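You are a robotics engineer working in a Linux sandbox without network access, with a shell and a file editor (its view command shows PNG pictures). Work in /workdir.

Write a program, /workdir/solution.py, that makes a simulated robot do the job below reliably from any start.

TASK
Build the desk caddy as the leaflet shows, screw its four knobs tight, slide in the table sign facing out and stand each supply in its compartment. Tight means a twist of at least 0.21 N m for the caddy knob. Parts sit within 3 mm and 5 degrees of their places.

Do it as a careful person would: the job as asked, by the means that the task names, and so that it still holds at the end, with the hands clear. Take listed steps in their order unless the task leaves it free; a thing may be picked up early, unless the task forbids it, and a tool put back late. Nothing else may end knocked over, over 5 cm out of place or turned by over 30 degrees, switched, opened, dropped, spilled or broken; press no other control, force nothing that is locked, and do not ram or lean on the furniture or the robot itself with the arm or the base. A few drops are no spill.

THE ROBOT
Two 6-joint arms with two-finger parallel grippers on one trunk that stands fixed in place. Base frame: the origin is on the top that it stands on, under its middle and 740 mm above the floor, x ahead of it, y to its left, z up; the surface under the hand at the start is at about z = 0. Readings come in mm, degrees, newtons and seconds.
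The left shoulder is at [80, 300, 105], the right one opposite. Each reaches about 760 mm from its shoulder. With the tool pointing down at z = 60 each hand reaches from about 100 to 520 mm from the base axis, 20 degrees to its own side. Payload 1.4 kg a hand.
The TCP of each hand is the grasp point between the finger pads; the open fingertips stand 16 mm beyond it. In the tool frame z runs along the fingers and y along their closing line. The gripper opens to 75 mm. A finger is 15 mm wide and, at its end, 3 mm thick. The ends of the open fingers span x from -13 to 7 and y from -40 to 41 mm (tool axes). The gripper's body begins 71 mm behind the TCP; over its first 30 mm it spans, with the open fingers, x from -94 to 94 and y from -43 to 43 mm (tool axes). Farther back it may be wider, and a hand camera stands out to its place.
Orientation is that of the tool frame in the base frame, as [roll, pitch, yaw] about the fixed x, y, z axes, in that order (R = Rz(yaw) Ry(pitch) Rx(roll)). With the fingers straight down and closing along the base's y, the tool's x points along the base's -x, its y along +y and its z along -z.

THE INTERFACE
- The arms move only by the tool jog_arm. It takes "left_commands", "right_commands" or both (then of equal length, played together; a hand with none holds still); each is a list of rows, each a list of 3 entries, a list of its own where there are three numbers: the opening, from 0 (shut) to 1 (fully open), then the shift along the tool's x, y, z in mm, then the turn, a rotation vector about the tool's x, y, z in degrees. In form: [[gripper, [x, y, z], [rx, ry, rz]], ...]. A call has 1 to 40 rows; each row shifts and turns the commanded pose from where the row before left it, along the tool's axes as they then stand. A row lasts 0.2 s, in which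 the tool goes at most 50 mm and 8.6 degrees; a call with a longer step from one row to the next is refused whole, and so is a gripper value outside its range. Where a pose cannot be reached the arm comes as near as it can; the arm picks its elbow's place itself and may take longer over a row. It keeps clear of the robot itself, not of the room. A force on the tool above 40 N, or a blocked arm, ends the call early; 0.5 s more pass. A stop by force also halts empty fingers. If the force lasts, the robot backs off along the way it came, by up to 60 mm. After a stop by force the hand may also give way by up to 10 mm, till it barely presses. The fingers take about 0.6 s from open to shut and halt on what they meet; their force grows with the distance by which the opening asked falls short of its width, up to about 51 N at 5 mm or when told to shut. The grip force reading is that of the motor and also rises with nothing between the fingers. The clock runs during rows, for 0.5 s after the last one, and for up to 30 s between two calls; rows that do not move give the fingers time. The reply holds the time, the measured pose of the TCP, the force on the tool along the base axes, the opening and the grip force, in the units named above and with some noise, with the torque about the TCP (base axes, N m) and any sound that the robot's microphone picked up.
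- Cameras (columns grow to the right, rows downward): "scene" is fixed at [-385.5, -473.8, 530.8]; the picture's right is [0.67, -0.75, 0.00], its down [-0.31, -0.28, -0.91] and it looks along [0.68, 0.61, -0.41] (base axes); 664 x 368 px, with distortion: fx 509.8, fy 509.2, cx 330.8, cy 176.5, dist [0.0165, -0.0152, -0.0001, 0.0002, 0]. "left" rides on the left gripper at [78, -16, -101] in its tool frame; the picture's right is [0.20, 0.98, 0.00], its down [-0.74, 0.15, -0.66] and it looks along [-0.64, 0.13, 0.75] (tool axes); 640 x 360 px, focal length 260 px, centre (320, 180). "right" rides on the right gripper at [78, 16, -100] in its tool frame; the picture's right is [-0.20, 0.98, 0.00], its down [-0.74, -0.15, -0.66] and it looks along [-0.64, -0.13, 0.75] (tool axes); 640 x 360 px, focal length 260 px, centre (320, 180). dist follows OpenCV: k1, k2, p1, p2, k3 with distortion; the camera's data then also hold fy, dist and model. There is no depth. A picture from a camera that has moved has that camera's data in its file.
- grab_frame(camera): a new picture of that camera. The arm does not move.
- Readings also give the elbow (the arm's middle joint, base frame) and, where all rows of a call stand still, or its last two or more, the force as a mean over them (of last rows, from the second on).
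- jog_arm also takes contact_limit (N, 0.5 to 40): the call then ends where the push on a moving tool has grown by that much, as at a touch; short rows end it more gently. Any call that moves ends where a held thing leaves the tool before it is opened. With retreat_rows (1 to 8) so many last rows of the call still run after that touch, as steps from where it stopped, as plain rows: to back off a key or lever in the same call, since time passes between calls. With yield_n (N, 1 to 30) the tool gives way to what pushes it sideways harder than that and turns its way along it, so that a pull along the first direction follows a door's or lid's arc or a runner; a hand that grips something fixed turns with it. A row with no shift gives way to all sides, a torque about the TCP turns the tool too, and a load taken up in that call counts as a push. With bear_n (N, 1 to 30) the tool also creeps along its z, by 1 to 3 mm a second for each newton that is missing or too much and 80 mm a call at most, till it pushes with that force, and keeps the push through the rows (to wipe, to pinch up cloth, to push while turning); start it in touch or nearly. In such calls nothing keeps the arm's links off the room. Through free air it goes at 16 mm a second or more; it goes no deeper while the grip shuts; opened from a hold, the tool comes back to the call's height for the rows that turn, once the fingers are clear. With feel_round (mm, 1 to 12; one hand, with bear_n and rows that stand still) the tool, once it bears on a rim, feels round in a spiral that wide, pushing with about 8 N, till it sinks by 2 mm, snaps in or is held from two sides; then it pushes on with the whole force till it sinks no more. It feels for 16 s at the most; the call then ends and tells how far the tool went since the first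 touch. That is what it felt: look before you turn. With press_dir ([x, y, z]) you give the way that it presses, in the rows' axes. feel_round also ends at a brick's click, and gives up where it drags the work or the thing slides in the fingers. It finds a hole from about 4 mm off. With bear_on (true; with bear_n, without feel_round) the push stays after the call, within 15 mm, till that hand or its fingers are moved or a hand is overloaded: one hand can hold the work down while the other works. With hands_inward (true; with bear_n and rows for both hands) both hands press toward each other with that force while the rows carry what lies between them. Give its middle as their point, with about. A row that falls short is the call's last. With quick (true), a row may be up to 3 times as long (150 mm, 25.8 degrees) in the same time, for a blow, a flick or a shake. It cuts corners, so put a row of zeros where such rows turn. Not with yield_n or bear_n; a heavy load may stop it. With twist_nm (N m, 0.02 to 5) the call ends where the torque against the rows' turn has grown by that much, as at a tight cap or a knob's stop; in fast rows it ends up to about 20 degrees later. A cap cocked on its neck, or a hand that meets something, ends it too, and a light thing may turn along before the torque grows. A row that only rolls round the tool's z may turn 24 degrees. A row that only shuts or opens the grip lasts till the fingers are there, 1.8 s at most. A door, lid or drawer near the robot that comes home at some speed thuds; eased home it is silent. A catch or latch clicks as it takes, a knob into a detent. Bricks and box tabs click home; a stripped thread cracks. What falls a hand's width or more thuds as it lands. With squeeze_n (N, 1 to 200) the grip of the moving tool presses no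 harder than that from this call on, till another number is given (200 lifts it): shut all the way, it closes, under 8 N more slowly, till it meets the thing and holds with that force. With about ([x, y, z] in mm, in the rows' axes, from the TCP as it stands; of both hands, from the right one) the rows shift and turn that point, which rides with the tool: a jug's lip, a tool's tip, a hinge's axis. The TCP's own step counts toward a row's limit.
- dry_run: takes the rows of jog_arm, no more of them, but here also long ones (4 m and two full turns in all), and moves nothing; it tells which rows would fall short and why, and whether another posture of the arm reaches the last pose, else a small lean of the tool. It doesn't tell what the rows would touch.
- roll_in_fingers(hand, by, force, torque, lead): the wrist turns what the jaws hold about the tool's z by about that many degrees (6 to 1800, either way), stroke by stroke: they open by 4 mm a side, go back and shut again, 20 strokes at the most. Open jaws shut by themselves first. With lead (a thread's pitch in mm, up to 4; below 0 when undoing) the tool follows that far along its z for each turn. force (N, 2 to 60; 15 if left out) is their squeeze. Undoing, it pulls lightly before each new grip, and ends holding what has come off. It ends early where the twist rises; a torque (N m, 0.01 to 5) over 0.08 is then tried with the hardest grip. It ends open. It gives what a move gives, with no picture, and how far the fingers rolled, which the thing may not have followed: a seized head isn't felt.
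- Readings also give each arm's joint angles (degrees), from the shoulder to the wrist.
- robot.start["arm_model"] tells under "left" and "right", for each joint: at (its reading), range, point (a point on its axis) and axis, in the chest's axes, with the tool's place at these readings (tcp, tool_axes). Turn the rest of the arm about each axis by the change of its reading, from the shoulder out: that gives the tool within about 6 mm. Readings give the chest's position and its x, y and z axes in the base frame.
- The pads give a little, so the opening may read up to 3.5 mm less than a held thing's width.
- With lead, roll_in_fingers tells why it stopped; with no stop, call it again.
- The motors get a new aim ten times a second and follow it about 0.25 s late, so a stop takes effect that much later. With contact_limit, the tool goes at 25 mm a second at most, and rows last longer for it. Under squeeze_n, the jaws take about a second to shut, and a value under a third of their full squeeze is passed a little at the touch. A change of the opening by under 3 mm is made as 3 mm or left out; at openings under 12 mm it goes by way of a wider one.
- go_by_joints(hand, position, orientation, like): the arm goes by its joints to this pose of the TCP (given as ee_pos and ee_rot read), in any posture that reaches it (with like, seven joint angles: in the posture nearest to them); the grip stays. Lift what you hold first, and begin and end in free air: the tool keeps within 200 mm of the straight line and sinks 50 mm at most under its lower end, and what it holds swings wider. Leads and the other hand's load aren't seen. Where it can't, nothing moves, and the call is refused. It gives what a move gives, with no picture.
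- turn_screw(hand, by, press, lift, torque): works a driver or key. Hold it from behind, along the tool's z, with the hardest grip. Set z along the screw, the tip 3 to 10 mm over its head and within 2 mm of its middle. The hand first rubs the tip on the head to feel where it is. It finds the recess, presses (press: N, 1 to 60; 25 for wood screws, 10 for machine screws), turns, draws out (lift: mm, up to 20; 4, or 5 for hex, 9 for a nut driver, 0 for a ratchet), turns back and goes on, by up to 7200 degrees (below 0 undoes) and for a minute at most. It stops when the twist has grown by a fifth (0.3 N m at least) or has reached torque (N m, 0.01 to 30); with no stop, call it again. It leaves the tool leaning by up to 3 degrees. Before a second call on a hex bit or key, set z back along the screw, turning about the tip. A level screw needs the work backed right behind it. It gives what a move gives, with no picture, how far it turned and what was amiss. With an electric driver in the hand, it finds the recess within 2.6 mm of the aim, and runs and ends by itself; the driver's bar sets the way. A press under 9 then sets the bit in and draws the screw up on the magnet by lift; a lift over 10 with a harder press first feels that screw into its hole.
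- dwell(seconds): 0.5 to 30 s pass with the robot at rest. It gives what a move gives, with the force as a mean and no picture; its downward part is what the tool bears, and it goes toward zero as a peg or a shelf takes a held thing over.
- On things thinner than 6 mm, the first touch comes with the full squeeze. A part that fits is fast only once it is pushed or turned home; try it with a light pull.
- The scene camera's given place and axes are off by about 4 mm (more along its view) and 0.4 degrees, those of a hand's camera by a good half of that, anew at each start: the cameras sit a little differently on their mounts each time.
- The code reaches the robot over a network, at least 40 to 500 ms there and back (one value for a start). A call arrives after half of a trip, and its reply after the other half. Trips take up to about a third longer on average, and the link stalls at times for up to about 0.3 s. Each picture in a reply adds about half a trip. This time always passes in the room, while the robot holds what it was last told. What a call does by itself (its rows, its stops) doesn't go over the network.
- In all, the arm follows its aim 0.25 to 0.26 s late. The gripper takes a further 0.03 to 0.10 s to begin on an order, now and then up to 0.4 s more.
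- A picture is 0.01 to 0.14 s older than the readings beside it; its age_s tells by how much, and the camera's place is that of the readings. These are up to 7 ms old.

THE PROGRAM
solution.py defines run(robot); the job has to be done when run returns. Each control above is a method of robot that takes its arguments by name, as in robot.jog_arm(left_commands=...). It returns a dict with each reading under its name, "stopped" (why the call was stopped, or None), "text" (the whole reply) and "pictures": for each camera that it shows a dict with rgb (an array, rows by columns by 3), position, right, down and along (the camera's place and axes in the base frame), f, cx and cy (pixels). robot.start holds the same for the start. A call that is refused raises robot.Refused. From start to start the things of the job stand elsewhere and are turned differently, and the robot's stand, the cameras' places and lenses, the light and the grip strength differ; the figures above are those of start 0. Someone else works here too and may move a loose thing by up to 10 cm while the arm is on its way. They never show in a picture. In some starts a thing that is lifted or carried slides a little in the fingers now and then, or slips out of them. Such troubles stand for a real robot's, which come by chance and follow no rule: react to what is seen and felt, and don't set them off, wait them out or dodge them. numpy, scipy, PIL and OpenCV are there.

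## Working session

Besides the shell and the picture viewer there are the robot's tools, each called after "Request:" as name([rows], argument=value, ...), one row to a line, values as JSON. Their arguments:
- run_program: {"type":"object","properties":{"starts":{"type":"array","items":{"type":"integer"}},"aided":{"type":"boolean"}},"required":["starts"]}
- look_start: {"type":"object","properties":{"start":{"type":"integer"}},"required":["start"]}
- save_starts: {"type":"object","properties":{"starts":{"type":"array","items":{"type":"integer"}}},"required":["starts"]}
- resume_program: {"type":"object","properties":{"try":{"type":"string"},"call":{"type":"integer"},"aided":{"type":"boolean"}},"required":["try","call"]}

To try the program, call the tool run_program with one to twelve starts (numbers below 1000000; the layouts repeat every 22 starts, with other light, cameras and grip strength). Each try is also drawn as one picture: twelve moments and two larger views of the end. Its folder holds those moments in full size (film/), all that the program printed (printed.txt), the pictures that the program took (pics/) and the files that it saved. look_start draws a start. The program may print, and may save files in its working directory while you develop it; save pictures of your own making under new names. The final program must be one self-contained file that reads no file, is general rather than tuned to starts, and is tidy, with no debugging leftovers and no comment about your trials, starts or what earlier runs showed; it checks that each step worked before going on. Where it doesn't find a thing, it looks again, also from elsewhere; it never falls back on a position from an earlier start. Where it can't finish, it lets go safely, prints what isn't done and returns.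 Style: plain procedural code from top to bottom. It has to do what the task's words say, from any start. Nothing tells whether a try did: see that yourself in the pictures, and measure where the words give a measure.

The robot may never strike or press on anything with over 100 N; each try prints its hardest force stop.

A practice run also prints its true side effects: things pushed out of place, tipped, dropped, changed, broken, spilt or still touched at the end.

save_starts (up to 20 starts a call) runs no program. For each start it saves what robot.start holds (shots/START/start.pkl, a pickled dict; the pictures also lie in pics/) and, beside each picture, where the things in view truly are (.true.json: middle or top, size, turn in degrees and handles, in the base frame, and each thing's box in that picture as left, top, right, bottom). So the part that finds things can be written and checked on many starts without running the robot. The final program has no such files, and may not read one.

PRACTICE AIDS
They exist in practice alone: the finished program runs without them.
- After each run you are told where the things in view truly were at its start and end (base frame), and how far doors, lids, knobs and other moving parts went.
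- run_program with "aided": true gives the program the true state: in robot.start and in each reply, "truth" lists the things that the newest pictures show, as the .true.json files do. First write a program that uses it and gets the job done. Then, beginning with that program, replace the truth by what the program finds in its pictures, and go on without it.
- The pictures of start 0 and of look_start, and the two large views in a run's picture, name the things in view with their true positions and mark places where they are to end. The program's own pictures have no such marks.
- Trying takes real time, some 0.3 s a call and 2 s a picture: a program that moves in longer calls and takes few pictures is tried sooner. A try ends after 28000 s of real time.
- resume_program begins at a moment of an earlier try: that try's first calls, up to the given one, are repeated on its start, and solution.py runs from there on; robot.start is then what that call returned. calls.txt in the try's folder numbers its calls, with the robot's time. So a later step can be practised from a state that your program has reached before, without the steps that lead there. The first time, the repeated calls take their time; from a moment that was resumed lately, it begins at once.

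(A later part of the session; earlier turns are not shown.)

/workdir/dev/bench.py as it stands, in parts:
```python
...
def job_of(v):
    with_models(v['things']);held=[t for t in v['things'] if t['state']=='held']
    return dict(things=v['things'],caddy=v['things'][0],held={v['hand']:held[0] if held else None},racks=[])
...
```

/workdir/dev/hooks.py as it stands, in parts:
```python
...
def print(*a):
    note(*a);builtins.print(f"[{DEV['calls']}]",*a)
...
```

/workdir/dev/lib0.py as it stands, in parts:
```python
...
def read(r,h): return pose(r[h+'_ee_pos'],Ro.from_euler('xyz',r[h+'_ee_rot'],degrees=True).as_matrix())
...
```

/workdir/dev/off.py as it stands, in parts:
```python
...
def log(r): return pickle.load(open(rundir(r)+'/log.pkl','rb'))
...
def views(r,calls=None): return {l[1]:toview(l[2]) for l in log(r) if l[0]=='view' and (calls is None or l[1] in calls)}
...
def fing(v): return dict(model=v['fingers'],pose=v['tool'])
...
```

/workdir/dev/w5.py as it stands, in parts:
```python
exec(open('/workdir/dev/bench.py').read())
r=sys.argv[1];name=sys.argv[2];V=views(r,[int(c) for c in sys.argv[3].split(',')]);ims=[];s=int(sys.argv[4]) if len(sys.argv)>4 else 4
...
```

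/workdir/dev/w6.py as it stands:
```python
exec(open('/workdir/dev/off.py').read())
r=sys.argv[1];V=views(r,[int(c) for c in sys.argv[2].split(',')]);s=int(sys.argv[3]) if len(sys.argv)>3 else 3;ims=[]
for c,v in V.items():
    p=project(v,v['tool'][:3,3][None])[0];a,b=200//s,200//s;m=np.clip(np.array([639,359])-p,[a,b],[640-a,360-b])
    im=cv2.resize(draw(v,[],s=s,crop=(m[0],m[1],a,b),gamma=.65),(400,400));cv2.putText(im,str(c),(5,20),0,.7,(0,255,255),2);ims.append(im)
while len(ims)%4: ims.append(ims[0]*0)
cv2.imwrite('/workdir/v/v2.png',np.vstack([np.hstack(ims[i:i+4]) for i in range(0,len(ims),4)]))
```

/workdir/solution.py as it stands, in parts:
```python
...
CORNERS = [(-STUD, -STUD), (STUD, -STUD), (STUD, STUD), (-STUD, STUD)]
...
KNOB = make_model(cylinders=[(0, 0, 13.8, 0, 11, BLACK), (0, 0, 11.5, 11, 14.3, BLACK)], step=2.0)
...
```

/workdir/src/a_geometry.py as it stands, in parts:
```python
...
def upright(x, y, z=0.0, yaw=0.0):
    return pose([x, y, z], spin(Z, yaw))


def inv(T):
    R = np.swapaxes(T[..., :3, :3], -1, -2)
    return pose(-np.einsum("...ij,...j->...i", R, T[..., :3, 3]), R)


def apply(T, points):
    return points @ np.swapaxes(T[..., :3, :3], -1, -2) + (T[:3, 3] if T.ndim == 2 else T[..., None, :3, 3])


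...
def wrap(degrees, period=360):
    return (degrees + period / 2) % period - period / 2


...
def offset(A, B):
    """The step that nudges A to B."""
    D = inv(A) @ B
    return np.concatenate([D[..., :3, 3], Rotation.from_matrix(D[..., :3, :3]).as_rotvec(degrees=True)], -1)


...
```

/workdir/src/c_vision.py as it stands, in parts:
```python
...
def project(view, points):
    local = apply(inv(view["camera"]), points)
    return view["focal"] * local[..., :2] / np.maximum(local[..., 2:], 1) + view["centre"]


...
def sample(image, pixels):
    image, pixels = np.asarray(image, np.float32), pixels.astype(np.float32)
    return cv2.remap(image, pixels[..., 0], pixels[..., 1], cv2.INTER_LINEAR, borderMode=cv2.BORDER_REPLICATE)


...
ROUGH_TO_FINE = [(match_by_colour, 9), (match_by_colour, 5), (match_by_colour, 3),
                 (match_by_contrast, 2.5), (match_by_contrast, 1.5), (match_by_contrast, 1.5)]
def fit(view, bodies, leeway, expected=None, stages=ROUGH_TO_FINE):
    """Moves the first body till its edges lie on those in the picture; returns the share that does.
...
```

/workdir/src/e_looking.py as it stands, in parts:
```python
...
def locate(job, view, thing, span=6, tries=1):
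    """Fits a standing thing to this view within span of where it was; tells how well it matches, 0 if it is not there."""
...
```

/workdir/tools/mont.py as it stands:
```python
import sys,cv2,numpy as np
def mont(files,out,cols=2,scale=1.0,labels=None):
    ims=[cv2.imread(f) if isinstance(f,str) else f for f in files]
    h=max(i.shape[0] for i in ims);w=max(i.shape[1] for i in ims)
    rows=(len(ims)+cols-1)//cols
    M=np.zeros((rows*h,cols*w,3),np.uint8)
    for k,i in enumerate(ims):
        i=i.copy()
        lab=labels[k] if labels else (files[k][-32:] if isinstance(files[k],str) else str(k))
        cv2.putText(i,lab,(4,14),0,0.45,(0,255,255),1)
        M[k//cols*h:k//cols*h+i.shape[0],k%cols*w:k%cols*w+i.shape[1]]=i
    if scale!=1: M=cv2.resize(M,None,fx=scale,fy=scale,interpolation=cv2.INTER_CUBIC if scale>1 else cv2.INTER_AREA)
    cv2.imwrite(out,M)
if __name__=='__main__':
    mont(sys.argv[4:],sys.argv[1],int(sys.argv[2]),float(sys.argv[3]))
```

```bash
cd /workdir && cat > dev/w7.py <<'E'
exec(open('/workdir/dev/off.py').read())
for r in sys.argv[1:]:
  L=[l for l in log(r) if l[0]=='call' and l[2]=='jog_arm'];tot=0;prev=None;out=[]
  for l in L:
    k,R=l[3],l[4];h='right' if 'right_commands' in k else 'left';rows=k.get(h+'_commands',[]);yaw=R[h+'_ee_rot'][2];w=R[h+'_gripper_width']
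    cmd=sum(x[2][2] for x in rows)
    if prev is not None and 24<w<29 and rows[0][0]==0 and R[h+'_ee_pos'][2]<104 and R[h+'_ee_pos'][2]>80 and cmd>2.5:
        d=wrap(prev-yaw-150)+150 if cmd>60 else wrap(prev-yaw)
        if 90<cmd<105: print(r,round(tot),out);tot=0;out=[]
        tot+=d;out.append((round(d),R[h+'_moment'][2],'S' if R['stopped'] else ''))
    prev=yaw
  print(r,round(tot),out)
E
python3 dev/w7.py 029_start0 030_start0 | sed "s/, ''//g"; grep -h "sound\|click\|crack\|thud" -r runs/029_start0/printed.txt runs/030_start0/printed.txt | head; python3 - <<'E'
exec(open('/workdir/dev/off.py').read())
for r in ('029_start0','030_start0'):
  for l in log(r):
    if l[0]=='call':
        R=l[4]
        ex={k:v for k,v in R.items() if not any(k.startswith(p) for p in ('left_','right_','chest','t','pictures','stopped'))}
        if ex: print(r,l[1],ex)
print(R.keys())
E
```

```text
029_start0 0 []
029_start0 2162 [(98, 0.11), (202, 0.13), (202, 0.1), (202, 0.05), (202, 0.11), (202, 0.05), (202, 0.08), (202, 0.06), (202, 0.09), (202, 0.1), (202, 0.04), (22, -0.13, 'S'), (21, -0.08, 'S')]
029_start0 2133 [(97, 0.06), (202, 0.08), (202, 0.07), (202, 0.02), (202, 0.05), (202, 0.06), (202, 0.07), (202, 0.08), (202, 0.02), (202, 0.05), (200, 0.03, 'S'), (1, -0.25, 'S'), (16, -0.08, 'S')]
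029_start0 2140 [(97, 0.06), (203, 0.12), (202, 0.05), (202, 0.07), (202, 0.1), (202, 0.09), (202, 0.06), (202, 0.04), (202, 0.09), (202, 0.05), (202, 0.09), (14, -0.14, 'S'), (8, -0.01, 'S')]
029_start0 2154 [(97, 0.08), (203, 0.03), (201, 0.11), (202, 0.1), (202, 0.1), (202, 0.08), (202, 0.01), (202, 0.08), (203, 0.09), (202, 0.09), (203, 0.09), (21, -0.15, 'S'), (14, -0.06, 'S')]
030_start0 0 []
030_start0 811 [(99, 0.08), (237, 0.04), (237, 0.11), (237, 0.1)]
030_start0 2260 [(99, 0.09), (238, 0.08), (237, 0.12), (237, 0.09), (238, 0.08), (238, 0.09), (238, 0.08), (238, 0.1), (238, 0.09), (158, -0.06, 'S'), (2, 0.07), (2, 0.13), (3, 0.26), (3, 0.26), (2, 0.4), (1, 0.32), (3, 0.24), (4, 0.19), (3, 0.18), (3, 0.07), (3, 0.19), (3, 0.2), (3, 0.25), (3, 0.18), (3, 0.19), (3, 0.25), (3, 0.25), (3, 0.22), (3, 0.21), (3, 0.22), (3, 0.22), (2, 0.2), (2, 0.43), (2, 0.59), (1, 0.89), (2, 0.94), (4, 0.74), (3, 0.72), (3, 0.62), (4, 0.58), (4, 0.32), (3, 0.36), (2, 0.49), (3, 0.48), (3, 0.49), (2, 0.58), (4, 0.53)]
029_start0 589 {"left joints allow a turn about the tool's z of": [60.0, -180.0]}
029_start0 591 {"left joints allow a turn about the tool's z of": [60.0, -180.0]}
029_start0 593 {"left joints allow a turn about the tool's z of": [60.0, -180.0]}
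029_start0 595 {"left joints allow a turn about the tool's z of": [60.0, -180.0]}
029_start0 597 {"left joints allow a turn about the tool's z of": [60.0, -180.0]}
029_start0 598 {"left joints allow a turn about the tool's z of": [60.0, -180.0]}
029_start0 600 {"left joints allow a turn about the tool's z of": [120.0, -130.0]}
029_start0 602 {"left joints allow a turn about the tool's z of": [120.0, -130.0]}
029_start0 604 {"left joints allow a turn about the tool's z of": [120.0, -130.0]}
029_start0 606 {"left joints allow a turn about the tool's z of": [120.0, -130.0]}
029_start0 608 {"left joints allow a turn about the tool's z of": [120.0, -130.0]}
029_start0 609 {"left joints allow a turn about the tool's z of": [120.0, -130.0]}
029_start0 610 {"left joints allow a turn about the tool's z of": [120.0, -130.0]}
029_start0 611 {"left joints allow a turn about the tool's z of": [20.0, -230.0]}
029_start0 612 {"left joints allow a turn about the tool's z of": [20.0, -230.0]}
029_start0 613 {"left joints allow a turn about the tool's z of": [20.0, -230.0]}
029_start0 614 {"left joints allow a turn about the tool's z of": [20.0, -230.0]}
029_start0 615 {"left joints allow a turn about the tool's z of": [20.0, -230.0]}
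029_start0 617 {"left joints allow a turn about the tool's z of": [250.0, -10.0]}
029_start0 619 {"left joints allow a turn about the tool's z of": [250.0, 0.0]}
029_start0 621 {"left joints allow a turn about the tool's z of": [250.0, -10.0]}
029_start0 623 {"left joints allow a turn about the tool's z of": [250.0, 0.0]}
029_start0 624 {"left joints allow a turn about the tool's z of": [250.0, 0.0]}
029_start0 625 {"left joints allow a turn about the tool's z of": [250.0, -10.0]}
029_start0 626 {"left joints allow a turn about the tool's z of": [40.0, -210.0]}
029_start0 627 {"left joints allow a turn about the tool's z of": [40.0, -210.0]}
029_start0 628 {"left joints allow a turn about the tool's z of": [40.0, -210.0]}
029_start0 629 {"left joints allow a turn about the tool's z of": [250.0, 0.0]}
029_start0 631 {"left joints allow a turn about the tool's z of": [240.0, -10.0]}
029_start0 632 {"left joints allow a turn about the tool's z of": [240.0, -10.0]}
029_start0 633 {"left joints allow a turn about the tool's z of": [240.0, -10.0]}
029_start0 634 {"left joints allow a turn about the tool's z of": [40.0, -210.0]}
029_start0 635 {"left joints allow a turn about the tool's z of": [40.0, -210.0]}
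029_start0 636 {"left joints allow a turn about the tool's z of": [40.0, -210.0]}
029_start0 637 {"left joints allow a turn about the tool's z of": [250.0, 0.0]}
029_start0 639 {"left joints allow a turn about the tool's z of": [240.0, -10.0]}
029_start0 640 {"left joints allow a turn about the tool's z of": [240.0, -10.0]}
029_start0 641 {"left joints allow a turn about the tool's z of": [240.0, -10.0]}
029_start0 642 {"left joints allow a turn about the tool's z of": [40.0, -210.0]}
029_start0 643 {"left joints allow a turn about the tool's z of": [40.0, -210.0]}
029_start0 644 {"left joints allow a turn about the tool's z of": [40.0, -210.0]}
029_start0 645 {"left joints allow a turn about the tool's z of": [240.0, -10.0]}
029_start0 647 {"left joints allow a turn about the tool's z of": [240.0, -10.0]}
029_start0 648 {"left joints allow a turn about the tool's z of": [240.0, -10.0]}
029_start0 649 {"left joints allow a turn about the tool's z of": [240.0, -10.0]}
029_start0 650 {"left joints allow a turn about the tool's z of": [40.0, -210.0]}
029_start0 651 {"left joints allow a turn about the tool's z of": [40.0, -210.0]}
029_start0 652 {"left joints allow a turn about the tool's z of": [40.0, -210.0]}
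029_start0 653 {"left joints allow a turn about the tool's z of": [240.0, -10.0]}
029_start0 655 {"left joints allow a turn about the tool's z of": [240.0, -10.0]}
029_start0 656 {"left joints allow a turn about the tool's z of": [240.0, -10.0]}
029_start0 657 {"left joints allow a turn about the tool's z of": [240.0, -10.0]}
029_start0 658 {"left joints allow a turn about the tool's z of": [40.0, -210.0]}
029_start0 659 {"left joints allow a turn about the tool's z of": [40.0, -210.0]}
029_start0 660 {"left joints allow a turn about the tool's z of": [40.0, -210.0]}
029_start0 661 {"left joints allow a turn about the tool's z of": [240.0, -10.0]}
029_start0 663 {"left joints allow a turn about the tool's z of": [240.0, -10.0]}
029_start0 664 {"left joints allow a turn about the tool's z of": [240.0, -10.0]}
029_start0 665 {"left joints allow a turn about the tool's z of": [240.0, -10.0]}
029_start0 666 {"left joints allow a turn about the tool's z of": [40.0, -210.0]}
029_start0 667 {"left joints allow a turn about the tool's z of": [40.0, -210.0]}
029_start0 668 {"left joints allow a turn about the tool's z of": [40.0, -210.0]}
029_start0 669 {"left joints allow a turn about the tool's z of": [240.0, -10.0]}
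029_start0 671 {"left joints allow a turn about the tool's z of": [240.0, -10.0]}
029_start0 672 {"left joints allow a turn about the tool's z of": [240.0, -10.0]}
029_start0 673 {"left joints allow a turn about the tool's z of": [240.0, -10.0]}
029_start0 674 {"left joints allow a turn about the tool's z of": [40.0, -210.0]}
029_start0 675 {"left joints allow a turn about the tool's z of": [40.0, -210.0]}
029_start0 676 {"left joints allow a turn about the tool's z of": [40.0, -210.0]}
029_start0 677 {"left joints allow a turn about the tool's z of": [240.0, -10.0]}
029_start0 679 {"left joints allow a turn about the tool's z of": [240.0, -10.0]}
029_start0 680 {"left joints allow a turn about the tool's z of": [240.0, -10.0]}
029_start0 681 {"left joints allow a turn about the tool's z of": [240.0, -10.0]}
029_start0 682 {"left joints allow a turn about the tool's z of": [40.0, -210.0]}
029_start0 683 {"left joints allow a turn about the tool's z of": [40.0, -210.0]}
029_start0 684 {"left joints allow a turn about the tool's z of": [40.0, -210.0]}
029_start0 685 {"left joints allow a turn about the tool's z of": [240.0, -10.0]}
029_start0 687 {"left joints allow a turn about the tool's z of": [240.0, -10.0]}
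029_start0 688 {"left joints allow a turn about the tool's z of": [240.0, -10.0]}
029_start0 689 {"left joints allow a turn about the tool's z of": [240.0, -10.0]}
029_start0 690 {"left joints allow a turn about the tool's z of": [40.0, -210.0]}
029_start0 691 {"left joints allow a turn about the tool's z of": [40.0, -210.0]}
029_start0 692 {"left joints allow a turn about the tool's z of": [40.0, -210.0]}
029_start0 693 {"left joints allow a turn about the tool's z of": [240.0, -10.0]}
029_start0 695 {"left joints allow a turn about the tool's z of": [240.0, -10.0]}
029_start0 696 {"left joints allow a turn about the tool's z of": [240.0, -10.0]}
029_start0 697 {"left joints allow a turn about the tool's z of": [240.0, -10.0]}
029_start0 698 {"left joints allow a turn about the tool's z of": [40.0, -210.0]}
029_start0 699 {"left joints allow a turn about the tool's z of": [40.0, -210.0]}
029_start0 700 {"left joints allow a turn about the tool's z of": [40.0, -210.0]}
029_start0 701 {"left joints allow a turn about the tool's z of": [240.0, -10.0]}
029_start0 703 {"left joints allow a turn about the tool's z of": [240.0, -10.0]}
029_start0 704 {"left joints allow a turn about the tool's z of": [240.0, -10.0]}
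029_start0 705 {"left joints allow a turn about the tool's z of": [240.0, -10.0]}
029_start0 706 {"left joints allow a turn about the tool's z of": [220.0, -30.0]}
029_start0 707 {"left joints allow a turn about the tool's z of": [220.0, -30.0]}
029_start0 708 {"left joints allow a turn about the tool's z of": [220.0, -30.0]}
029_start0 709 {"left joints allow a turn about the tool's z of": [240.0, -10.0]}
029_start0 711 {"left joints allow a turn about the tool's z of": [240.0, -10.0]}
029_start0 712 {"left joints allow a turn about the tool's z of": [240.0, -10.0]}
029_start0 713 {"left joints allow a turn about the tool's z of": [240.0, -10.0]}
029_start0 714 {"left joints allow a turn about the tool's z of": [220.0, -30.0]}
029_start0 715 {"left joints allow a turn about the tool's z of": [220.0, -30.0]}
029_start0 716 {"left joints allow a turn about the tool's z of": [220.0, -30.0]}
029_start0 717 {"left joints allow a turn about the tool's z of": [220.0, -30.0]}
029_start0 718 {"left joints allow a turn about the tool's z of": [80.0, -160.0]}
029_start0 720 {"left joints allow a turn about the tool's z of": [80.0, -160.0]}
029_start0 722 {"left joints allow a turn about the tool's z of": [80.0, -160.0]}
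029_start0 723 {"left joints allow a turn about the tool's z of": [90.0, -160.0]}
029_start0 725 {"left joints allow a turn about the tool's z of": [170.0, -70.0]}
029_start0 727 {"left joints allow a turn about the tool's z of": [190.0, -50.0]}
029_start0 729 {"left joints allow a turn about the tool's z of": [130.0, -130.0]}
029_start0 730 {"right joints allow a turn about the tool's z of": [40.0, -190.0]}
029_start0 732 {"right joints allow a turn about the tool's z of": [10.0, -30.0]}
029_start0 734 {"right joints allow a turn about the tool's z of": [60.0, -170.0]}
029_start0 736 {"right joints allow a turn about the tool's z of": [130.0, -130.0]}
029_start0 737 {"left joints allow a turn about the tool's z of": [80.0, -160.0]}
029_start0 739 {"left joints allow a turn about the tool's z of": [80.0, -160.0]}
029_start0 741 {"left joints allow a turn about the tool's z of": [80.0, -160.0]}
029_start0 742 {"left joints allow a turn about the tool's z of": [150.0, -100.0]}
029_start0 744 {"left joints allow a turn about the tool's z of": [170.0, -80.0]}
029_start0 746 {"left joints allow a turn about the tool's z of": [180.0, -60.0]}
029_start0 748 {"left joints allow a turn about the tool's z of": [130.0, -130.0]}
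029_start0 749 {"right joints allow a turn about the tool's z of": [170.0, -70.0]}
029_start0 751 {"right joints allow a turn about the tool's z of": [10.0, -40.0]}
029_start0 753 {"right joints allow a turn about the tool's z of": [170.0, -70.0]}
029_start0 755 {"right joints allow a turn about the tool's z of": [130.0, -130.0]}
029_start0 756 {"left joints allow a turn about the tool's z of": [40.0, -200.0]}
029_start0 758 {"left joints allow a turn about the tool's z of": [40.0, -200.0]}
029_start0 760 {"left joints allow a turn about the tool's z of": [40.0, -200.0]}
029_start0 762 {"left joints allow a turn about the tool's z of": [40.0, -200.0]}
029_start0 763 {"left joints allow a turn about the tool's z of": [40.0, -200.0]}
029_start0 765 {"left joints allow a turn about the tool's z of": [140.0, -110.0]}
029_start0 767 {"left joints allow a turn about the tool's z of": [140.0, -110.0]}
029_start0 769 {"left joints allow a turn about the tool's z of": [140.0, -110.0]}
029_start0 770 {"left joints allow a turn about the tool's z of": [140.0, -110.0]}
029_start0 771 {"left joints allow a turn about the tool's z of": [140.0, -110.0]}
029_start0 772 {"left joints allow a turn about the tool's z of": [40.0, -210.0]}
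029_start0 773 {"left joints allow a turn about the tool's z of": [40.0, -210.0]}
029_start0 774 {"left joints allow a turn about the tool's z of": [40.0, -210.0]}
029_start0 775 {"left joints allow a turn about the tool's z of": [40.0, -210.0]}
029_start0 776 {"left joints allow a turn about the tool's z of": [40.0, -210.0]}
029_start0 778 {"left joints allow a turn about the tool's z of": [250.0, 0.0]}
029_start0 780 {"left joints allow a turn about the tool's z of": [250.0, 0.0]}
029_start0 782 {"left joints allow a turn about the tool's z of": [250.0, 0.0]}
029_start0 784 {"left joints allow a turn about the tool's z of": [250.0, 0.0]}
029_start0 785 {"left joints allow a turn about the tool's z of": [250.0, 0.0]}
029_start0 786 {"left joints allow a turn about the tool's z of": [250.0, 0.0]}
029_start0 787 {"left joints allow a turn about the tool's z of": [40.0, -210.0]}
029_start0 788 {"left joints allow a turn about the tool's z of": [40.0, -210.0]}
029_start0 789 {"left joints allow a turn about the tool's z of": [40.0, -210.0]}
029_start0 790 {"left joints allow a turn about the tool's z of": [250.0, 0.0]}
029_start0 792 {"left joints allow a turn about the tool's z of": [250.0, 0.0]}
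029_start0 793 {"left joints allow a turn about the tool's z of": [250.0, 0.0]}
029_start0 794 {"left joints allow a turn about the tool's z of": [250.0, 0.0]}
029_start0 795 {"left joints allow a turn about the tool's z of": [250.0, 0.0]}
029_start0 796 {"left joints allow a turn about the tool's z of": [250.0, 0.0]}
029_start0 797 {"left joints allow a turn about the tool's z of": [50.0, -200.0]}
029_start0 798 {"left joints allow a turn about the tool's z of": [50.0, -200.0]}
029_start0 799 {"left joints allow a turn about the tool's z of": [50.0, -200.0]}
029_start0 800 {"left joints allow a turn about the tool's z of": [250.0, 0.0]}
029_start0 802 {"left joints allow a turn about the tool's z of": [250.0, 0.0]}
029_start0 803 {"left joints allow a turn about the tool's z of": [250.0, 0.0]}
029_start0 804 {"left joints allow a turn about the tool's z of": [250.0, 0.0]}
029_start0 805 {"left joints allow a turn about the tool's z of": [50.0, -200.0]}
029_start0 806 {"left joints allow a turn about the tool's z of": [50.0, -200.0]}
< truncated lines 175-611 >
...rn about the tool's z of": [240.0, -10.0]}
030_start0 636 {"left joints allow a turn about the tool's z of": [240.0, -10.0]}
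030_start0 637 {"left joints allow a turn about the tool's z of": [10.0, -240.0]}
030_start0 638 {"left joints allow a turn about the tool's z of": [10.0, -240.0]}
030_start0 639 {"left joints allow a turn about the tool's z of": [10.0, -240.0]}
030_start0 640 {"left joints allow a turn about the tool's z of": [250.0, 0.0]}
030_start0 642 {"left joints allow a turn about the tool's z of": [240.0, 0.0]}
030_start0 643 {"left joints allow a turn about the tool's z of": [240.0, 0.0]}
030_start0 644 {"left joints allow a turn about the tool's z of": [240.0, -10.0]}
030_start0 645 {"left joints allow a turn about the tool's z of": [10.0, -240.0]}
030_start0 646 {"left joints allow a turn about the tool's z of": [10.0, -240.0]}
030_start0 647 {"left joints allow a turn about the tool's z of": [10.0, -240.0]}
030_start0 648 {"left joints allow a turn about the tool's z of": [250.0, 0.0]}
030_start0 650 {"left joints allow a turn about the tool's z of": [240.0, -10.0]}
030_start0 651 {"left joints allow a turn about the tool's z of": [240.0, -10.0]}
030_start0 652 {"left joints allow a turn about the tool's z of": [240.0, -10.0]}
030_start0 653 {"left joints allow a turn about the tool's z of": [250.0, 0.0]}
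030_start0 654 {"left joints allow a turn about the tool's z of": [200.0, -40.0]}
030_start0 656 {"left joints allow a turn about the tool's z of": [210.0, -50.0]}
030_start0 658 {"left joints allow a turn about the tool's z of": [240.0, -10.0]}
030_start0 660 {"left joints allow a turn about the tool's z of": [130.0, -130.0]}
030_start0 661 {"right joints allow a turn about the tool's z of": [80.0, -150.0]}
030_start0 663 {"right joints allow a turn about the tool's z of": [10.0, -220.0]}
030_start0 665 {"right joints allow a turn about the tool's z of": [10.0, -230.0]}
030_start0 667 {"right joints allow a turn about the tool's z of": [130.0, -130.0]}
030_start0 668 {"left joints allow a turn about the tool's z of": [30.0, -160.0]}
030_start0 670 {"left joints allow a turn about the tool's z of": [20.0, -160.0]}
030_start0 672 {"left joints allow a turn about the tool's z of": [20.0, -160.0]}
030_start0 674 {"left joints allow a turn about the tool's z of": [20.0, -160.0]}
030_start0 676 {"left joints allow a turn about the tool's z of": [30.0, -160.0]}
030_start0 677 {"left joints allow a turn about the tool's z of": [30.0, -160.0]}
030_start0 679 {"left joints allow a turn about the tool's z of": [120.0, -130.0]}
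030_start0 681 {"left joints allow a turn about the tool's z of": [120.0, -130.0]}
030_start0 682 {"left joints allow a turn about the tool's z of": [120.0, -130.0]}
030_start0 684 {"left joints allow a turn about the tool's z of": [120.0, -130.0]}
030_start0 686 {"left joints allow a turn about the tool's z of": [120.0, -130.0]}
030_start0 687 {"left joints allow a turn about the tool's z of": [120.0, -130.0]}
030_start0 688 {"left joints allow a turn about the tool's z of": [120.0, -130.0]}
030_start0 689 {"left joints allow a turn about the tool's z of": [20.0, -230.0]}
030_start0 690 {"left joints allow a turn about the tool's z of": [20.0, -230.0]}
030_start0 691 {"left joints allow a turn about the tool's z of": [20.0, -230.0]}
030_start0 692 {"left joints allow a turn about the tool's z of": [20.0, -230.0]}
030_start0 693 {"left joints allow a turn about the tool's z of": [20.0, -230.0]}
030_start0 695 {"left joints allow a turn about the tool's z of": [250.0, 0.0]}
030_start0 697 {"left joints allow a turn about the tool's z of": [250.0, 0.0]}
030_start0 699 {"left joints allow a turn about the tool's z of": [250.0, 0.0]}
030_start0 701 {"left joints allow a turn about the tool's z of": [250.0, 0.0]}
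030_start0 702 {"left joints allow a turn about the tool's z of": [250.0, 0.0]}
030_start0 703 {"left joints allow a turn about the tool's z of": [250.0, 0.0]}
030_start0 704 {"left joints allow a turn about the tool's z of": [10.0, -240.0]}
030_start0 705 {"left joints allow a turn about the tool's z of": [10.0, -240.0]}
030_start0 706 {"left joints allow a turn about the tool's z of": [10.0, -240.0]}
030_start0 707 {"left joints allow a turn about the tool's z of": [250.0, 0.0]}
030_start0 709 {"left joints allow a turn about the tool's z of": [250.0, 0.0]}
030_start0 710 {"left joints allow a turn about the tool's z of": [250.0, 0.0]}
030_start0 711 {"left joints allow a turn about the tool's z of": [250.0, 0.0]}
030_start0 712 {"left joints allow a turn about the tool's z of": [250.0, 0.0]}
030_start0 713 {"left joints allow a turn about the tool's z of": [250.0, 0.0]}
030_start0 714 {"left joints allow a turn about the tool's z of": [10.0, -240.0]}
030_start0 715 {"left joints allow a turn about the tool's z of": [10.0, -240.0]}
030_start0 716 {"left joints allow a turn about the tool's z of": [10.0, -240.0]}
030_start0 717 {"left joints allow a turn about the tool's z of": [250.0, 0.0]}
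030_start0 719 {"left joints allow a turn about the tool's z of": [240.0, -10.0]}
030_start0 720 {"left joints allow a turn about the tool's z of": [240.0, -10.0]}
030_start0 721 {"left joints allow a turn about the tool's z of": [240.0, -10.0]}
030_start0 722 {"left joints allow a turn about the tool's z of": [240.0, -10.0]}
030_start0 723 {"left joints allow a turn about the tool's z of": [10.0, -240.0]}
030_start0 724 {"left joints allow a turn about the tool's z of": [10.0, -240.0]}
030_start0 725 {"left joints allow a turn about the tool's z of": [10.0, -240.0]}
030_start0 726 {"left joints allow a turn about the tool's z of": [250.0, 0.0]}
030_start0 728 {"left joints allow a turn about the tool's z of": [240.0, -10.0]}
030_start0 729 {"left joints allow a turn about the tool's z of": [240.0, -10.0]}
030_start0 730 {"left joints allow a turn about the tool's z of": [240.0, -10.0]}
030_start0 731 {"left joints allow a turn about the tool's z of": [0.0, -250.0]}
030_start0 732 {"left joints allow a turn about the tool's z of": [0.0, -250.0]}
030_start0 733 {"left joints allow a turn about the tool's z of": [0.0, -250.0]}
030_start0 734 {"left joints allow a turn about the tool's z of": [240.0, -10.0]}
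030_start0 736 {"left joints allow a turn about the tool's z of": [240.0, -10.0]}
030_start0 737 {"left joints allow a turn about the tool's z of": [240.0, -10.0]}
030_start0 738 {"left joints allow a turn about the tool's z of": [240.0, -10.0]}
030_start0 739 {"left joints allow a turn about the tool's z of": [0.0, -250.0]}
030_start0 740 {"left joints allow a turn about the tool's z of": [0.0, -250.0]}
030_start0 741 {"left joints allow a turn about the tool's z of": [0.0, -250.0]}
030_start0 742 {"left joints allow a turn about the tool's z of": [240.0, -10.0]}
030_start0 744 {"left joints allow a turn about the tool's z of": [240.0, -10.0]}
030_start0 745 {"left joints allow a turn about the tool's z of": [240.0, -10.0]}
030_start0 746 {"left joints allow a turn about the tool's z of": [240.0, -10.0]}
030_start0 747 {"left joints allow a turn about the tool's z of": [0.0, -250.0]}
030_start0 748 {"left joints allow a turn about the tool's z of": [0.0, -250.0]}
030_start0 749 {"left joints allow a turn about the tool's z of": [0.0, -250.0]}
030_start0 750 {"left joints allow a turn about the tool's z of": [240.0, -10.0]}
030_start0 752 {"left joints allow a turn about the tool's z of": [240.0, -10.0]}
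030_start0 753 {"left joints allow a turn about the tool's z of": [240.0, -10.0]}
030_start0 754 {"left joints allow a turn about the tool's z of": [240.0, -10.0]}
030_start0 755 {"left joints allow a turn about the tool's z of": [0.0, -250.0]}
030_start0 756 {"left joints allow a turn about the tool's z of": [0.0, -250.0]}
030_start0 757 {"left joints allow a turn about the tool's z of": [0.0, -250.0]}
030_start0 758 {"left joints allow a turn about the tool's z of": [240.0, -10.0]}
030_start0 760 {"left joints allow a turn about the tool's z of": [240.0, -10.0]}
030_start0 761 {"left joints allow a turn about the tool's z of": [240.0, -10.0]}
030_start0 762 {"left joints allow a turn about the tool's z of": [240.0, -10.0]}
030_start0 763 {"left joints allow a turn about the tool's z of": [240.0, -10.0]}
030_start0 764 {"left joints allow a turn about the tool's z of": [0.0, -250.0]}
030_start0 765 {"left joints allow a turn about the tool's z of": [0.0, -250.0]}
030_start0 766 {"left joints allow a turn about the tool's z of": [0.0, -250.0]}
030_start0 767 {"left joints allow a turn about the tool's z of": [240.0, -10.0]}
030_start0 769 {"left joints allow a turn about the tool's z of": [240.0, -10.0]}
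030_start0 770 {"left joints allow a turn about the tool's z of": [240.0, -10.0]}
030_start0 771 {"left joints allow a turn about the tool's z of": [240.0, -10.0]}
030_start0 772 {"left joints allow a turn about the tool's z of": [240.0, -10.0]}
030_start0 773 {"left joints allow a turn about the tool's z of": [240.0, -10.0]}
030_start0 774 {"left joints allow a turn about the tool's z of": [80.0, -170.0]}
030_start0 775 {"left joints allow a turn about the tool's z of": [80.0, -170.0]}
030_start0 776 {"left joints allow a turn about the tool's z of": [80.0, -170.0]}
030_start0 777 {"left joints allow a turn about the tool's z of": [240.0, -10.0]}
030_start0 779 {"left joints allow a turn about the tool's z of": [240.0, -10.0]}
030_start0 780 {"left joints allow a turn about the tool's z of": [240.0, -10.0]}
030_start0 781 {"left joints allow a turn about the tool's z of": [240.0, -10.0]}
030_start0 782 {"left joints allow a turn about the tool's z of": [240.0, -10.0]}
030_start0 783 {"left joints allow a turn about the tool's z of": [240.0, -10.0]}
030_start0 784 {"left joints allow a turn about the tool's z of": [240.0, -10.0]}
030_start0 785 {"left joints allow a turn about the tool's z of": [230.0, -20.0]}
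030_start0 786 {"left joints allow a turn about the tool's z of": [230.0, -20.0]}
030_start0 787 {"left joints allow a turn about the tool's z of": [230.0, -20.0]}
030_start0 788 {"left joints allow a turn about the tool's z of": [230.0, -20.0]}
030_start0 789 {"left joints allow a turn about the tool's z of": [230.0, -20.0]}
030_start0 790 {"left joints allow a turn about the tool's z of": [230.0, -20.0]}
030_start0 791 {"left joints allow a turn about the tool's z of": [220.0, -30.0]}
030_start0 793 {"left joints allow a turn about the tool's z of": [220.0, -30.0]}
030_start0 795 {"left joints allow a turn about the tool's z of": [220.0, -30.0]}
030_start0 796 {"left joints allow a turn about the tool's z of": [220.0, -30.0]}
030_start0 797 {"left joints allow a turn about the tool's z of": [220.0, -30.0]}
030_start0 798 {"left joints allow a turn about the tool's z of": [220.0, -30.0]}
030_start0 799 {"left joints allow a turn about the tool's z of": [220.0, -30.0]}
030_start0 800 {"left joints allow a turn about the tool's z of": [220.0, -30.0]}
030_start0 801 {"left joints allow a turn about the tool's z of": [220.0, -30.0]}
030_start0 802 {"left joints allow a turn about the tool's z of": [220.0, -30.0]}
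030_start0 803 {"left joints allow a turn about the tool's z of": [220.0, -30.0]}
030_start0 804 {"left joints allow a turn about the tool's z of": [220.0, -30.0]}
030_start0 805 {"left joints allow a turn about the tool's z of": [220.0, -40.0]}
030_start0 806 {"left joints allow a turn about the tool's z of": [210.0, -40.0]}
030_start0 808 {"left joints allow a turn about the tool's z of": [210.0, -40.0]}
030_start0 809 {"left joints allow a turn about the tool's z of": [210.0, -40.0]}
030_start0 810 {"left joints allow a turn about the tool's z of": [200.0, -50.0]}
030_start0 812 {"left joints allow a turn about the tool's z of": [200.0, -50.0]}
030_start0 813 {"left joints allow a turn about the tool's z of": [200.0, -50.0]}
030_start0 814 {"left joints allow a turn about the tool's z of": [190.0, -60.0]}
030_start0 816 {"left joints allow a turn about the tool's z of": [190.0, -60.0]}
030_start0 817 {"left joints allow a turn about the tool's z of": [190.0, -60.0]}
030_start0 818 {"left joints allow a turn about the tool's z of": [190.0, -70.0]}
030_start0 820 {"left joints allow a turn about the tool's z of": [180.0, -70.0]}
030_start0 821 {"left joints allow a turn about the tool's z of": [180.0, -70.0]}
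030_start0 822 {"left joints allow a turn about the tool's z of": [180.0, -70.0]}
030_start0 824 {"left joints allow a turn about the tool's z of": [170.0, -80.0]}
030_start0 825 {"left joints allow a turn about the tool's z of": [180.0, -70.0]}
030_start0 826 {"left joints allow a turn about the tool's z of": [180.0, -70.0]}
030_start0 827 {"left joints allow a turn about the tool's z of": [180.0, -70.0]}
030_start0 829 {"left joints allow a turn about the tool's z of": [220.0, -30.0]}
030_start0 831 {"left joints allow a turn about the tool's z of": [220.0, -30.0]}
030_start0 833 {"left joints allow a turn about the tool's z of": [220.0, -30.0]}
030_start0 835 {"left joints allow a turn about the tool's z of": [220.0, -30.0]}
030_start0 836 {"left joints allow a turn about the tool's z of": [220.0, -30.0]}
030_start0 837 {"left joints allow a turn about the tool's z of": [220.0, -30.0]}
030_start0 838 {"left joints allow a turn about the tool's z of": [220.0, -30.0]}
030_start0 839 {"left joints allow a turn about the tool's z of": [220.0, -30.0]}
030_start0 840 {"left joints allow a turn about the tool's z of": [220.0, -30.0]}
030_start0 841 {"left joints allow a turn about the tool's z of": [210.0, -40.0]}
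030_start0 843 {"left joints allow a turn about the tool's z of": [210.0, -40.0]}
030_start0 844 {"left joints allow a turn about the tool's z of": [210.0, -40.0]}
030_start0 845 {"left joints allow a turn about the tool's z of": [200.0, -50.0]}
030_start0 847 {"left joints allow a turn about the tool's z of": [200.0, -50.0]}
030_start0 848 {"left joints allow a turn about the tool's z of": [200.0, -50.0]}
030_start0 849 {"left joints allow a turn about the tool's z of": [200.0, -60.0]}
030_start0 851 {"left joints allow a turn about the tool's z of": [190.0, -60.0]}
030_start0 852 {"left joints allow a turn about the tool's z of": [190.0, -60.0]}
030_start0 853 {"left joints allow a turn about the tool's z of": [190.0, -60.0]}
030_start0 855 {"left joints allow a turn about the tool's z of": [180.0, -70.0]}
030_start0 856 {"left joints allow a turn about the tool's z of": [180.0, -70.0]}
030_start0 857 {"left joints allow a turn about the tool's z of": [180.0, -70.0]}
030_start0 859 {"left joints allow a turn about the tool's z of": [170.0, -80.0]}
030_start0 860 {"left joints allow a turn about the tool's z of": [180.0, -70.0]}
030_start0 861 {"left joints allow a turn about the tool's z of": [180.0, -70.0]}
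030_start0 862 {"left joints allow a turn about the tool's z of": [180.0, -70.0]}
dict_keys(['stopped', 'text', 'taken', 'truth'])
```

```bash
cd /workdir && python3 - <<'E'
exec(open('/workdir/dev/off.py').read())
for l in log('030_start0'):
    if l[0]=='call' and l[2]=='jog_arm' and (770<=l[1]<=789 or 799<=l[1]<=862):
        R=l[4];print(l[1],R['left_ee_pos'],R['left_ee_rot'],'F',R['left_wrist_force'][2],'M',R['left_moment'],R['left_gripper_width'],R['left_finger_force'])
E
python3 dev/w6.py 030_start0 778,794,807,815,823,834,846,858 3
```

```text
770 [197.1, 179.1, 91.1] [176.7, -1.3, -104.1] F 0.1 M [0.01, -0.02, -0.03] 55.2 0.0
771 [199.6, 175.1, 94.8] [178.1, -1.7, -104.0] F -2.6 M [0.04, -0.01, -0.06] 55.2 0.1
772 [199.3, 174.8, 94.9] [178.1, -1.7, -103.9] F 0.5 M [-0.1, 0.11, -0.04] 26.0 51.2
773 [199.5, 174.3, 94.0] [178.9, -1.9, -104.0] F 15.1 M [0.35, 0.25, 0.0] 26.0 50.9
774 [196.8, 179.7, 93.5] [-176.8, -1.0, 98.3] F -0.4 M [0.24, 0.11, -0.06] 26.0 50.8
775 [198.1, 179.9, 94.5] [-176.5, -1.0, 98.6] F -0.2 M [0.02, -0.05, 0.03] 26.0 50.8
776 [199.4, 180.7, 94.7] [-176.5, -0.9, 98.8] F -3.1 M [-0.03, 0.02, 0.07] 56.0 0.0
777 [203.3, 173.7, 97.8] [178.3, -1.8, -104.4] F 0.8 M [-0.04, -0.07, -0.04] 56.0 0.2
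779 [198.0, 174.5, 94.5] [177.5, -1.5, -102.6] F 0.9 M [-0.05, -0.05, -0.05] 56.0 0.0
780 [198.2, 174.4, 94.5] [177.6, -1.5, -102.4] F 1.6 M [-0.01, 0.0, -0.04] 26.6 51.0
781 [198.0, 174.3, 91.9] [178.8, -1.9, -102.5] F 20.3 M [0.23, 0.14, 0.0] 26.8 50.3
782 [196.8, 174.7, 89.6] [179.0, -2.1, -102.5] F 28.6 M [0.22, 0.09, 0.01] 26.8 51.2
783 [197.4, 174.0, 89.6] [179.5, -2.5, -104.4] F 25.4 M [0.22, 0.17, 0.07] 26.8 51.3
784 [197.6, 173.2, 89.5] [179.9, -2.6, -106.9] F 24.7 M [0.22, 0.23, 0.13] 26.4 51.1
785 [197.4, 172.6, 89.0] [-179.9, -2.6, -109.7] F 24.8 M [0.23, 0.14, 0.26] 26.4 51.1
786 [197.8, 172.1, 88.3] [179.8, -2.6, -112.6] F 24.5 M [0.36, 0.14, 0.26] 26.4 50.9
787 [197.6, 172.0, 87.9] [180.0, -2.9, -114.2] F 25.6 M [0.38, 0.29, 0.4] 26.4 51.7
788 [196.7, 173.6, 90.6] [178.8, -2.3, -113.9] F -0.2 M [-0.22, -0.14, 0.01] 26.4 51.4
789 [192.9, 176.3, 90.4] [177.7, -1.8, -114.0] F -2.3 M [-0.07, -0.02, -0.06] 55.2 0.0
799 [199.3, 172.1, 94.5] [178.8, -2.8, -123.7] F -2.6 M [0.07, 0.01, 0.02] 47.2 0.0
800 [197.2, 175.5, 95.1] [178.4, -1.7, -124.4] F -1.6 M [-0.09, -0.03, -0.05] 47.2 0.0
801 [197.7, 175.8, 95.1] [178.5, -1.6, -124.4] F -0.1 M [-0.14, -0.03, 0.05] 26.8 51.2
802 [197.9, 175.1, 93.8] [179.7, -1.5, -124.5] F 18.6 M [0.35, 0.19, 0.09] 26.8 51.0
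803 [196.4, 175.7, 90.0] [-179.9, -1.5, -124.5] F 26.1 M [0.31, 0.08, 0.15] 26.8 51.2
804 [197.0, 175.4, 90.8] [-179.6, -1.5, -125.3] F 25.2 M [0.32, 0.12, 0.32] 26.8 50.9
805 [197.5, 174.6, 90.3] [-179.5, -2.0, -128.6] F 24.4 M [0.3, 0.18, 0.24] 27.0 51.2
806 [197.2, 174.2, 89.2] [-179.5, -2.2, -132.2] F 23.4 M [0.32, 0.15, 0.19] 26.8 50.8
808 [197.1, 174.3, 88.5] [-179.1, -2.4, -134.9] F 22.3 M [0.39, 0.22, 0.18] 26.8 51.1
809 [196.9, 174.1, 87.5] [-179.0, -2.2, -138.2] F 21.8 M [0.42, 0.25, 0.07] 26.8 51.1
810 [196.7, 173.9, 87.2] [-179.1, -2.2, -140.8] F 21.0 M [0.55, 0.25, 0.19] 26.4 50.8
812 [196.6, 173.8, 87.2] [-179.2, -2.4, -143.6] F 21.6 M [0.58, 0.24, 0.2] 26.4 50.8
813 [196.3, 173.8, 87.5] [-179.0, -2.4, -146.6] F 22.1 M [0.68, 0.19, 0.25] 26.4 51.2
814 [196.0, 174.0, 87.6] [-178.8, -2.2, -149.8] F 22.1 M [0.63, 0.14, 0.18] 26.4 50.8
816 [196.2, 174.0, 88.0] [-178.6, -2.2, -152.5] F 22.8 M [0.67, 0.19, 0.19] 26.4 50.8
817 [195.8, 174.2, 87.8] [-178.5, -2.3, -155.2] F 21.5 M [0.63, 0.19, 0.25] 26.4 50.9
818 [196.0, 174.0, 88.3] [-178.5, -2.2, -158.1] F 21.0 M [0.54, 0.14, 0.25] 26.4 51.0
820 [195.6, 174.0, 88.2] [-178.5, -1.9, -161.3] F 22.0 M [0.51, 0.17, 0.22] 26.4 51.7
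821 [195.5, 174.1, 87.7] [-178.7, -1.9, -164.5] F 21.7 M [0.47, 0.13, 0.21] 26.4 51.1
822 [195.4, 174.2, 87.9] [-178.3, -2.0, -167.2] F 22.8 M [0.69, 0.05, 0.22] 26.4 50.9
824 [195.4, 174.1, 88.1] [-178.4, -1.9, -170.3] F 21.7 M [0.55, 0.07, 0.22] 26.4 51.3
825 [196.0, 174.4, 92.5] [-179.7, -2.5, -170.2] F 0.2 M [-0.15, 0.08, -0.05] 26.2 51.4
826 [195.6, 174.5, 92.7] [-179.7, -2.6, -170.2] F -4.3 M [-0.06, -0.04, -0.01] 50.2 0.1
827 [198.1, 174.9, 139.4] [-179.6, -2.3, -170.0] F -3.5 M [-0.05, -0.03, 0.03] 50.2 0.1
829 [199.8, 175.0, 130.1] [178.2, -2.7, -124.7] F 2.0 M [0.04, -0.02, -0.09] 47.2 0.0
831 [199.3, 174.0, 116.2] [178.8, -2.8, -123.7] F 1.8 M [0.03, 0.01, -0.07] 47.2 0.1
833 [196.3, 173.5, 117.1] [178.2, -2.1, -124.5] F 1.6 M [0.04, 0.0, -0.08] 47.2 0.0
835 [195.7, 171.2, 94.9] [178.6, -2.3, -124.5] F 1.4 M [0.06, 0.03, -0.01] 47.2 0.2
836 [194.9, 171.4, 94.5] [178.6, -2.3, -124.5] F 3.4 M [0.16, 0.14, -0.07] 26.8 50.6
837 [195.4, 171.6, 92.8] [179.9, -2.6, -124.4] F 20.8 M [0.41, 0.14, 0.08] 26.8 50.9
838 [193.7, 171.7, 86.1] [-179.8, -3.1, -124.4] F 31.8 M [0.48, 0.14, 0.08] 27.2 51.2
839 [193.2, 171.5, 83.7] [179.8, -3.4, -125.9] F 27.6 M [0.37, 0.09, 0.2] 27.2 50.4
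840 [193.1, 171.3, 83.6] [-179.9, -3.5, -127.8] F 27.9 M [0.38, 0.01, 0.43] 27.2 51.2
841 [193.4, 171.1, 83.9] [-179.7, -3.7, -129.7] F 27.6 M [0.3, -0.05, 0.59] 27.2 50.6
843 [193.8, 170.5, 84.5] [-179.6, -3.8, -131.1] F 27.5 M [0.21, -0.19, 0.89] 27.2 51.0
844 [192.9, 170.7, 84.0] [-179.7, -4.0, -133.5] F 28.9 M [0.16, -0.32, 0.94] 27.6 51.1
845 [192.9, 169.5, 83.6] [-179.5, -4.7, -137.3] F 27.5 M [0.27, -0.09, 0.74] 28.0 50.5
847 [191.8, 168.9, 83.6] [-179.3, -4.6, -140.5] F 26.4 M [0.44, -0.11, 0.72] 28.4 51.1
848 [190.9, 168.3, 83.6] [-179.0, -4.6, -143.8] F 25.9 M [0.41, -0.2, 0.62] 28.4 50.9
849 [189.7, 168.0, 83.8] [-178.8, -4.6, -147.5] F 26.3 M [0.33, -0.27, 0.58] 28.6 51.0
851 [187.9, 167.6, 82.8] [-178.5, -5.0, -151.7] F 26.7 M [0.51, -0.17, 0.32] 26.4 51.0
852 [187.5, 167.9, 82.6] [-178.4, -5.1, -154.4] F 26.2 M [0.55, -0.06, 0.36] 26.4 51.5
853 [187.1, 168.1, 82.8] [-178.4, -5.2, -156.6] F 25.6 M [0.5, -0.05, 0.49] 26.4 50.8
855 [186.3, 168.3, 82.6] [-178.7, -5.3, -159.3] F 26.1 M [0.64, -0.01, 0.48] 26.4 51.0
856 [185.7, 169.0, 82.7] [-178.8, -5.6, -162.2] F 25.1 M [0.55, -0.14, 0.49] 26.2 51.2
857 [185.3, 169.3, 82.5] [-178.6, -5.5, -164.6] F 25.5 M [0.66, -0.04, 0.58] 26.0 50.9
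859 [184.6, 170.3, 82.5] [-178.5, -5.4, -168.2] F 25.3 M [0.61, -0.12, 0.53] 26.2 51.1
860 [187.0, 172.7, 89.2] [-179.8, -4.7, -168.0] F 0.2 M [-0.18, 0.21, -0.04] 26.0 50.8
861 [189.5, 172.7, 90.3] [-179.9, -3.9, -168.1] F -2.5 M [-0.01, 0.02, -0.02] 50.0 0.0
862 [194.2, 170.2, 137.0] [-179.5, -3.4, -168.2] F -2.0 M [-0.06, -0.03, -0.03] 50.0 0.0
```

View /workdir/v/v2.png

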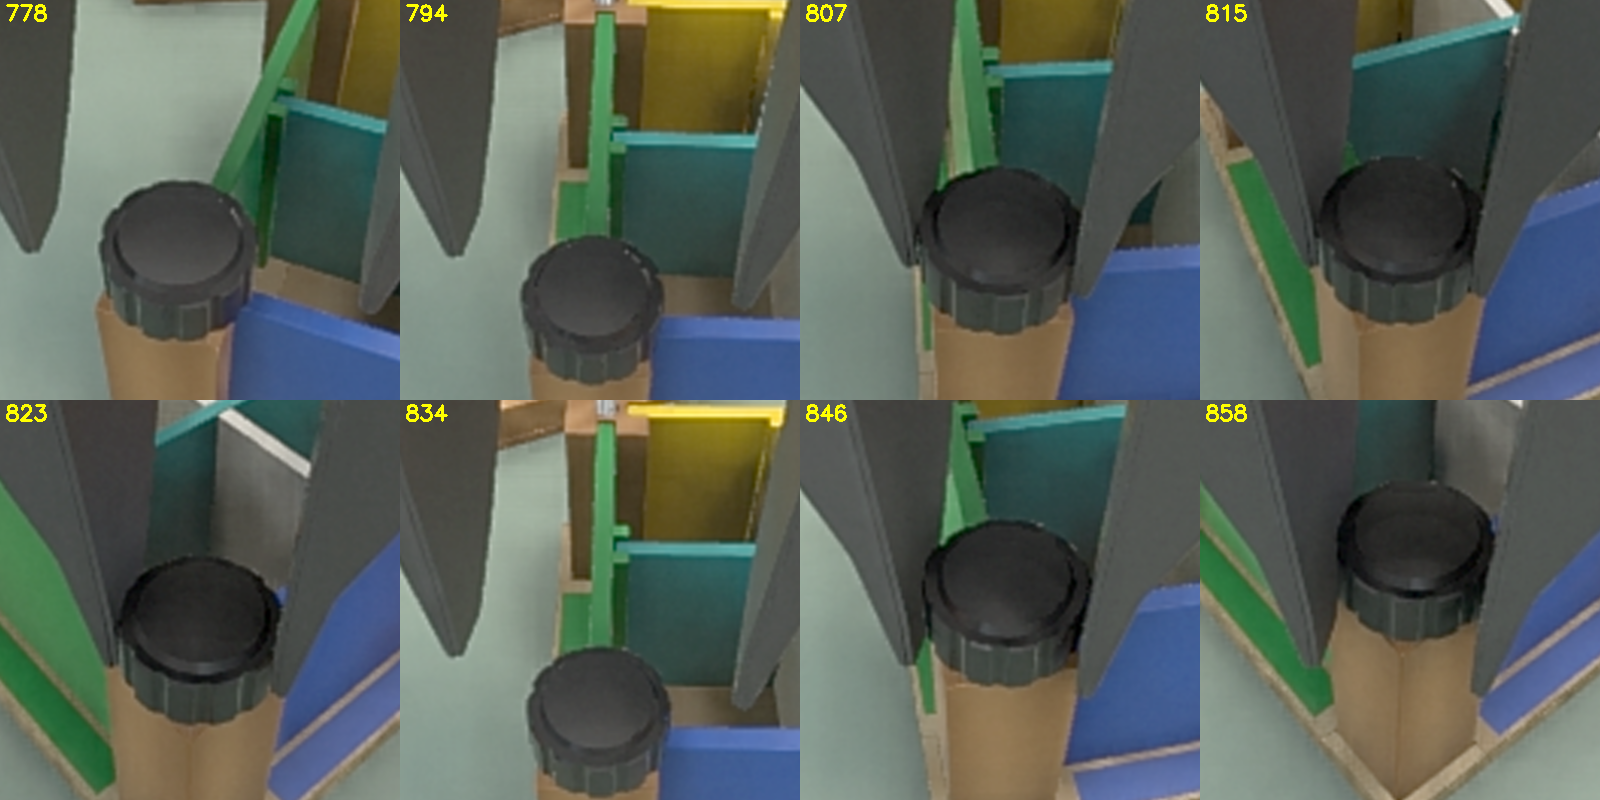

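```bash
cd /workdir && cat > dev/w8.py <<'E'
exec(open('/workdir/dev/bench.py').read())
r=sys.argv[1];V=views(r,[int(c) for c in sys.argv[2].split(',')]);rows=[]
for c,v in V.items():
    cad=v['things'][0];job=job_of(v);locate(job,v,cad,6)
    k=min(CORNERS,key=lambda p:np.linalg.norm(apply(cad['pose'],np.array([*p,72.]))-v['tool'][:3,3]))
    b=dict(model=KNOB,pose=cad['pose']@upright(*k,72.6));fit(v,[b,fing(v)],[3,3,4,1,1,1e-3],stages=ROUGH_TO_FINE)
    a=np.radians(np.arange(0,360,.5));P=np.stack([np.stack([13.6*np.cos(a),13.6*np.sin(a),np.full(len(a),z)],-1) for z in np.linspace(10,1,40)])
    im=sample(v['rgb'],project(v,apply(b['pose'],P))).astype(float)
    eye=apply(inv(b['pose']),v['camera'][:3,3]);face=np.degrees(np.arctan2(eye[1],eye[0]))
    m=np.abs(wrap(np.degrees(a)-face))<65;g=im.mean(-1);g=(g-g[:,m].mean())/g[:,m].std()*50+128;g[:,~m]=0
    g=np.clip(g,0,255).astype(np.uint8);g=np.roll(g,int(2*(180-float(sys.argv[3]))),1);g=cv2.resize(g,None,fx=2,fy=1);cv2.putText(g,f'{c} {face:.0f} {offset(cad["pose"]@upright(*k,72.6),b["pose"])[:3].round(1)}',(5,25),0,.6,255,1);rows.append(g)
cv2.imwrite('/workdir/v/v2.png',np.vstack(rows))
E
python3 dev/w8.py 030_start0 778,792,794,807,811,815,819,823,828,830,832,834,842,846,850,854,858,863 330
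```

```text
(no output)
```

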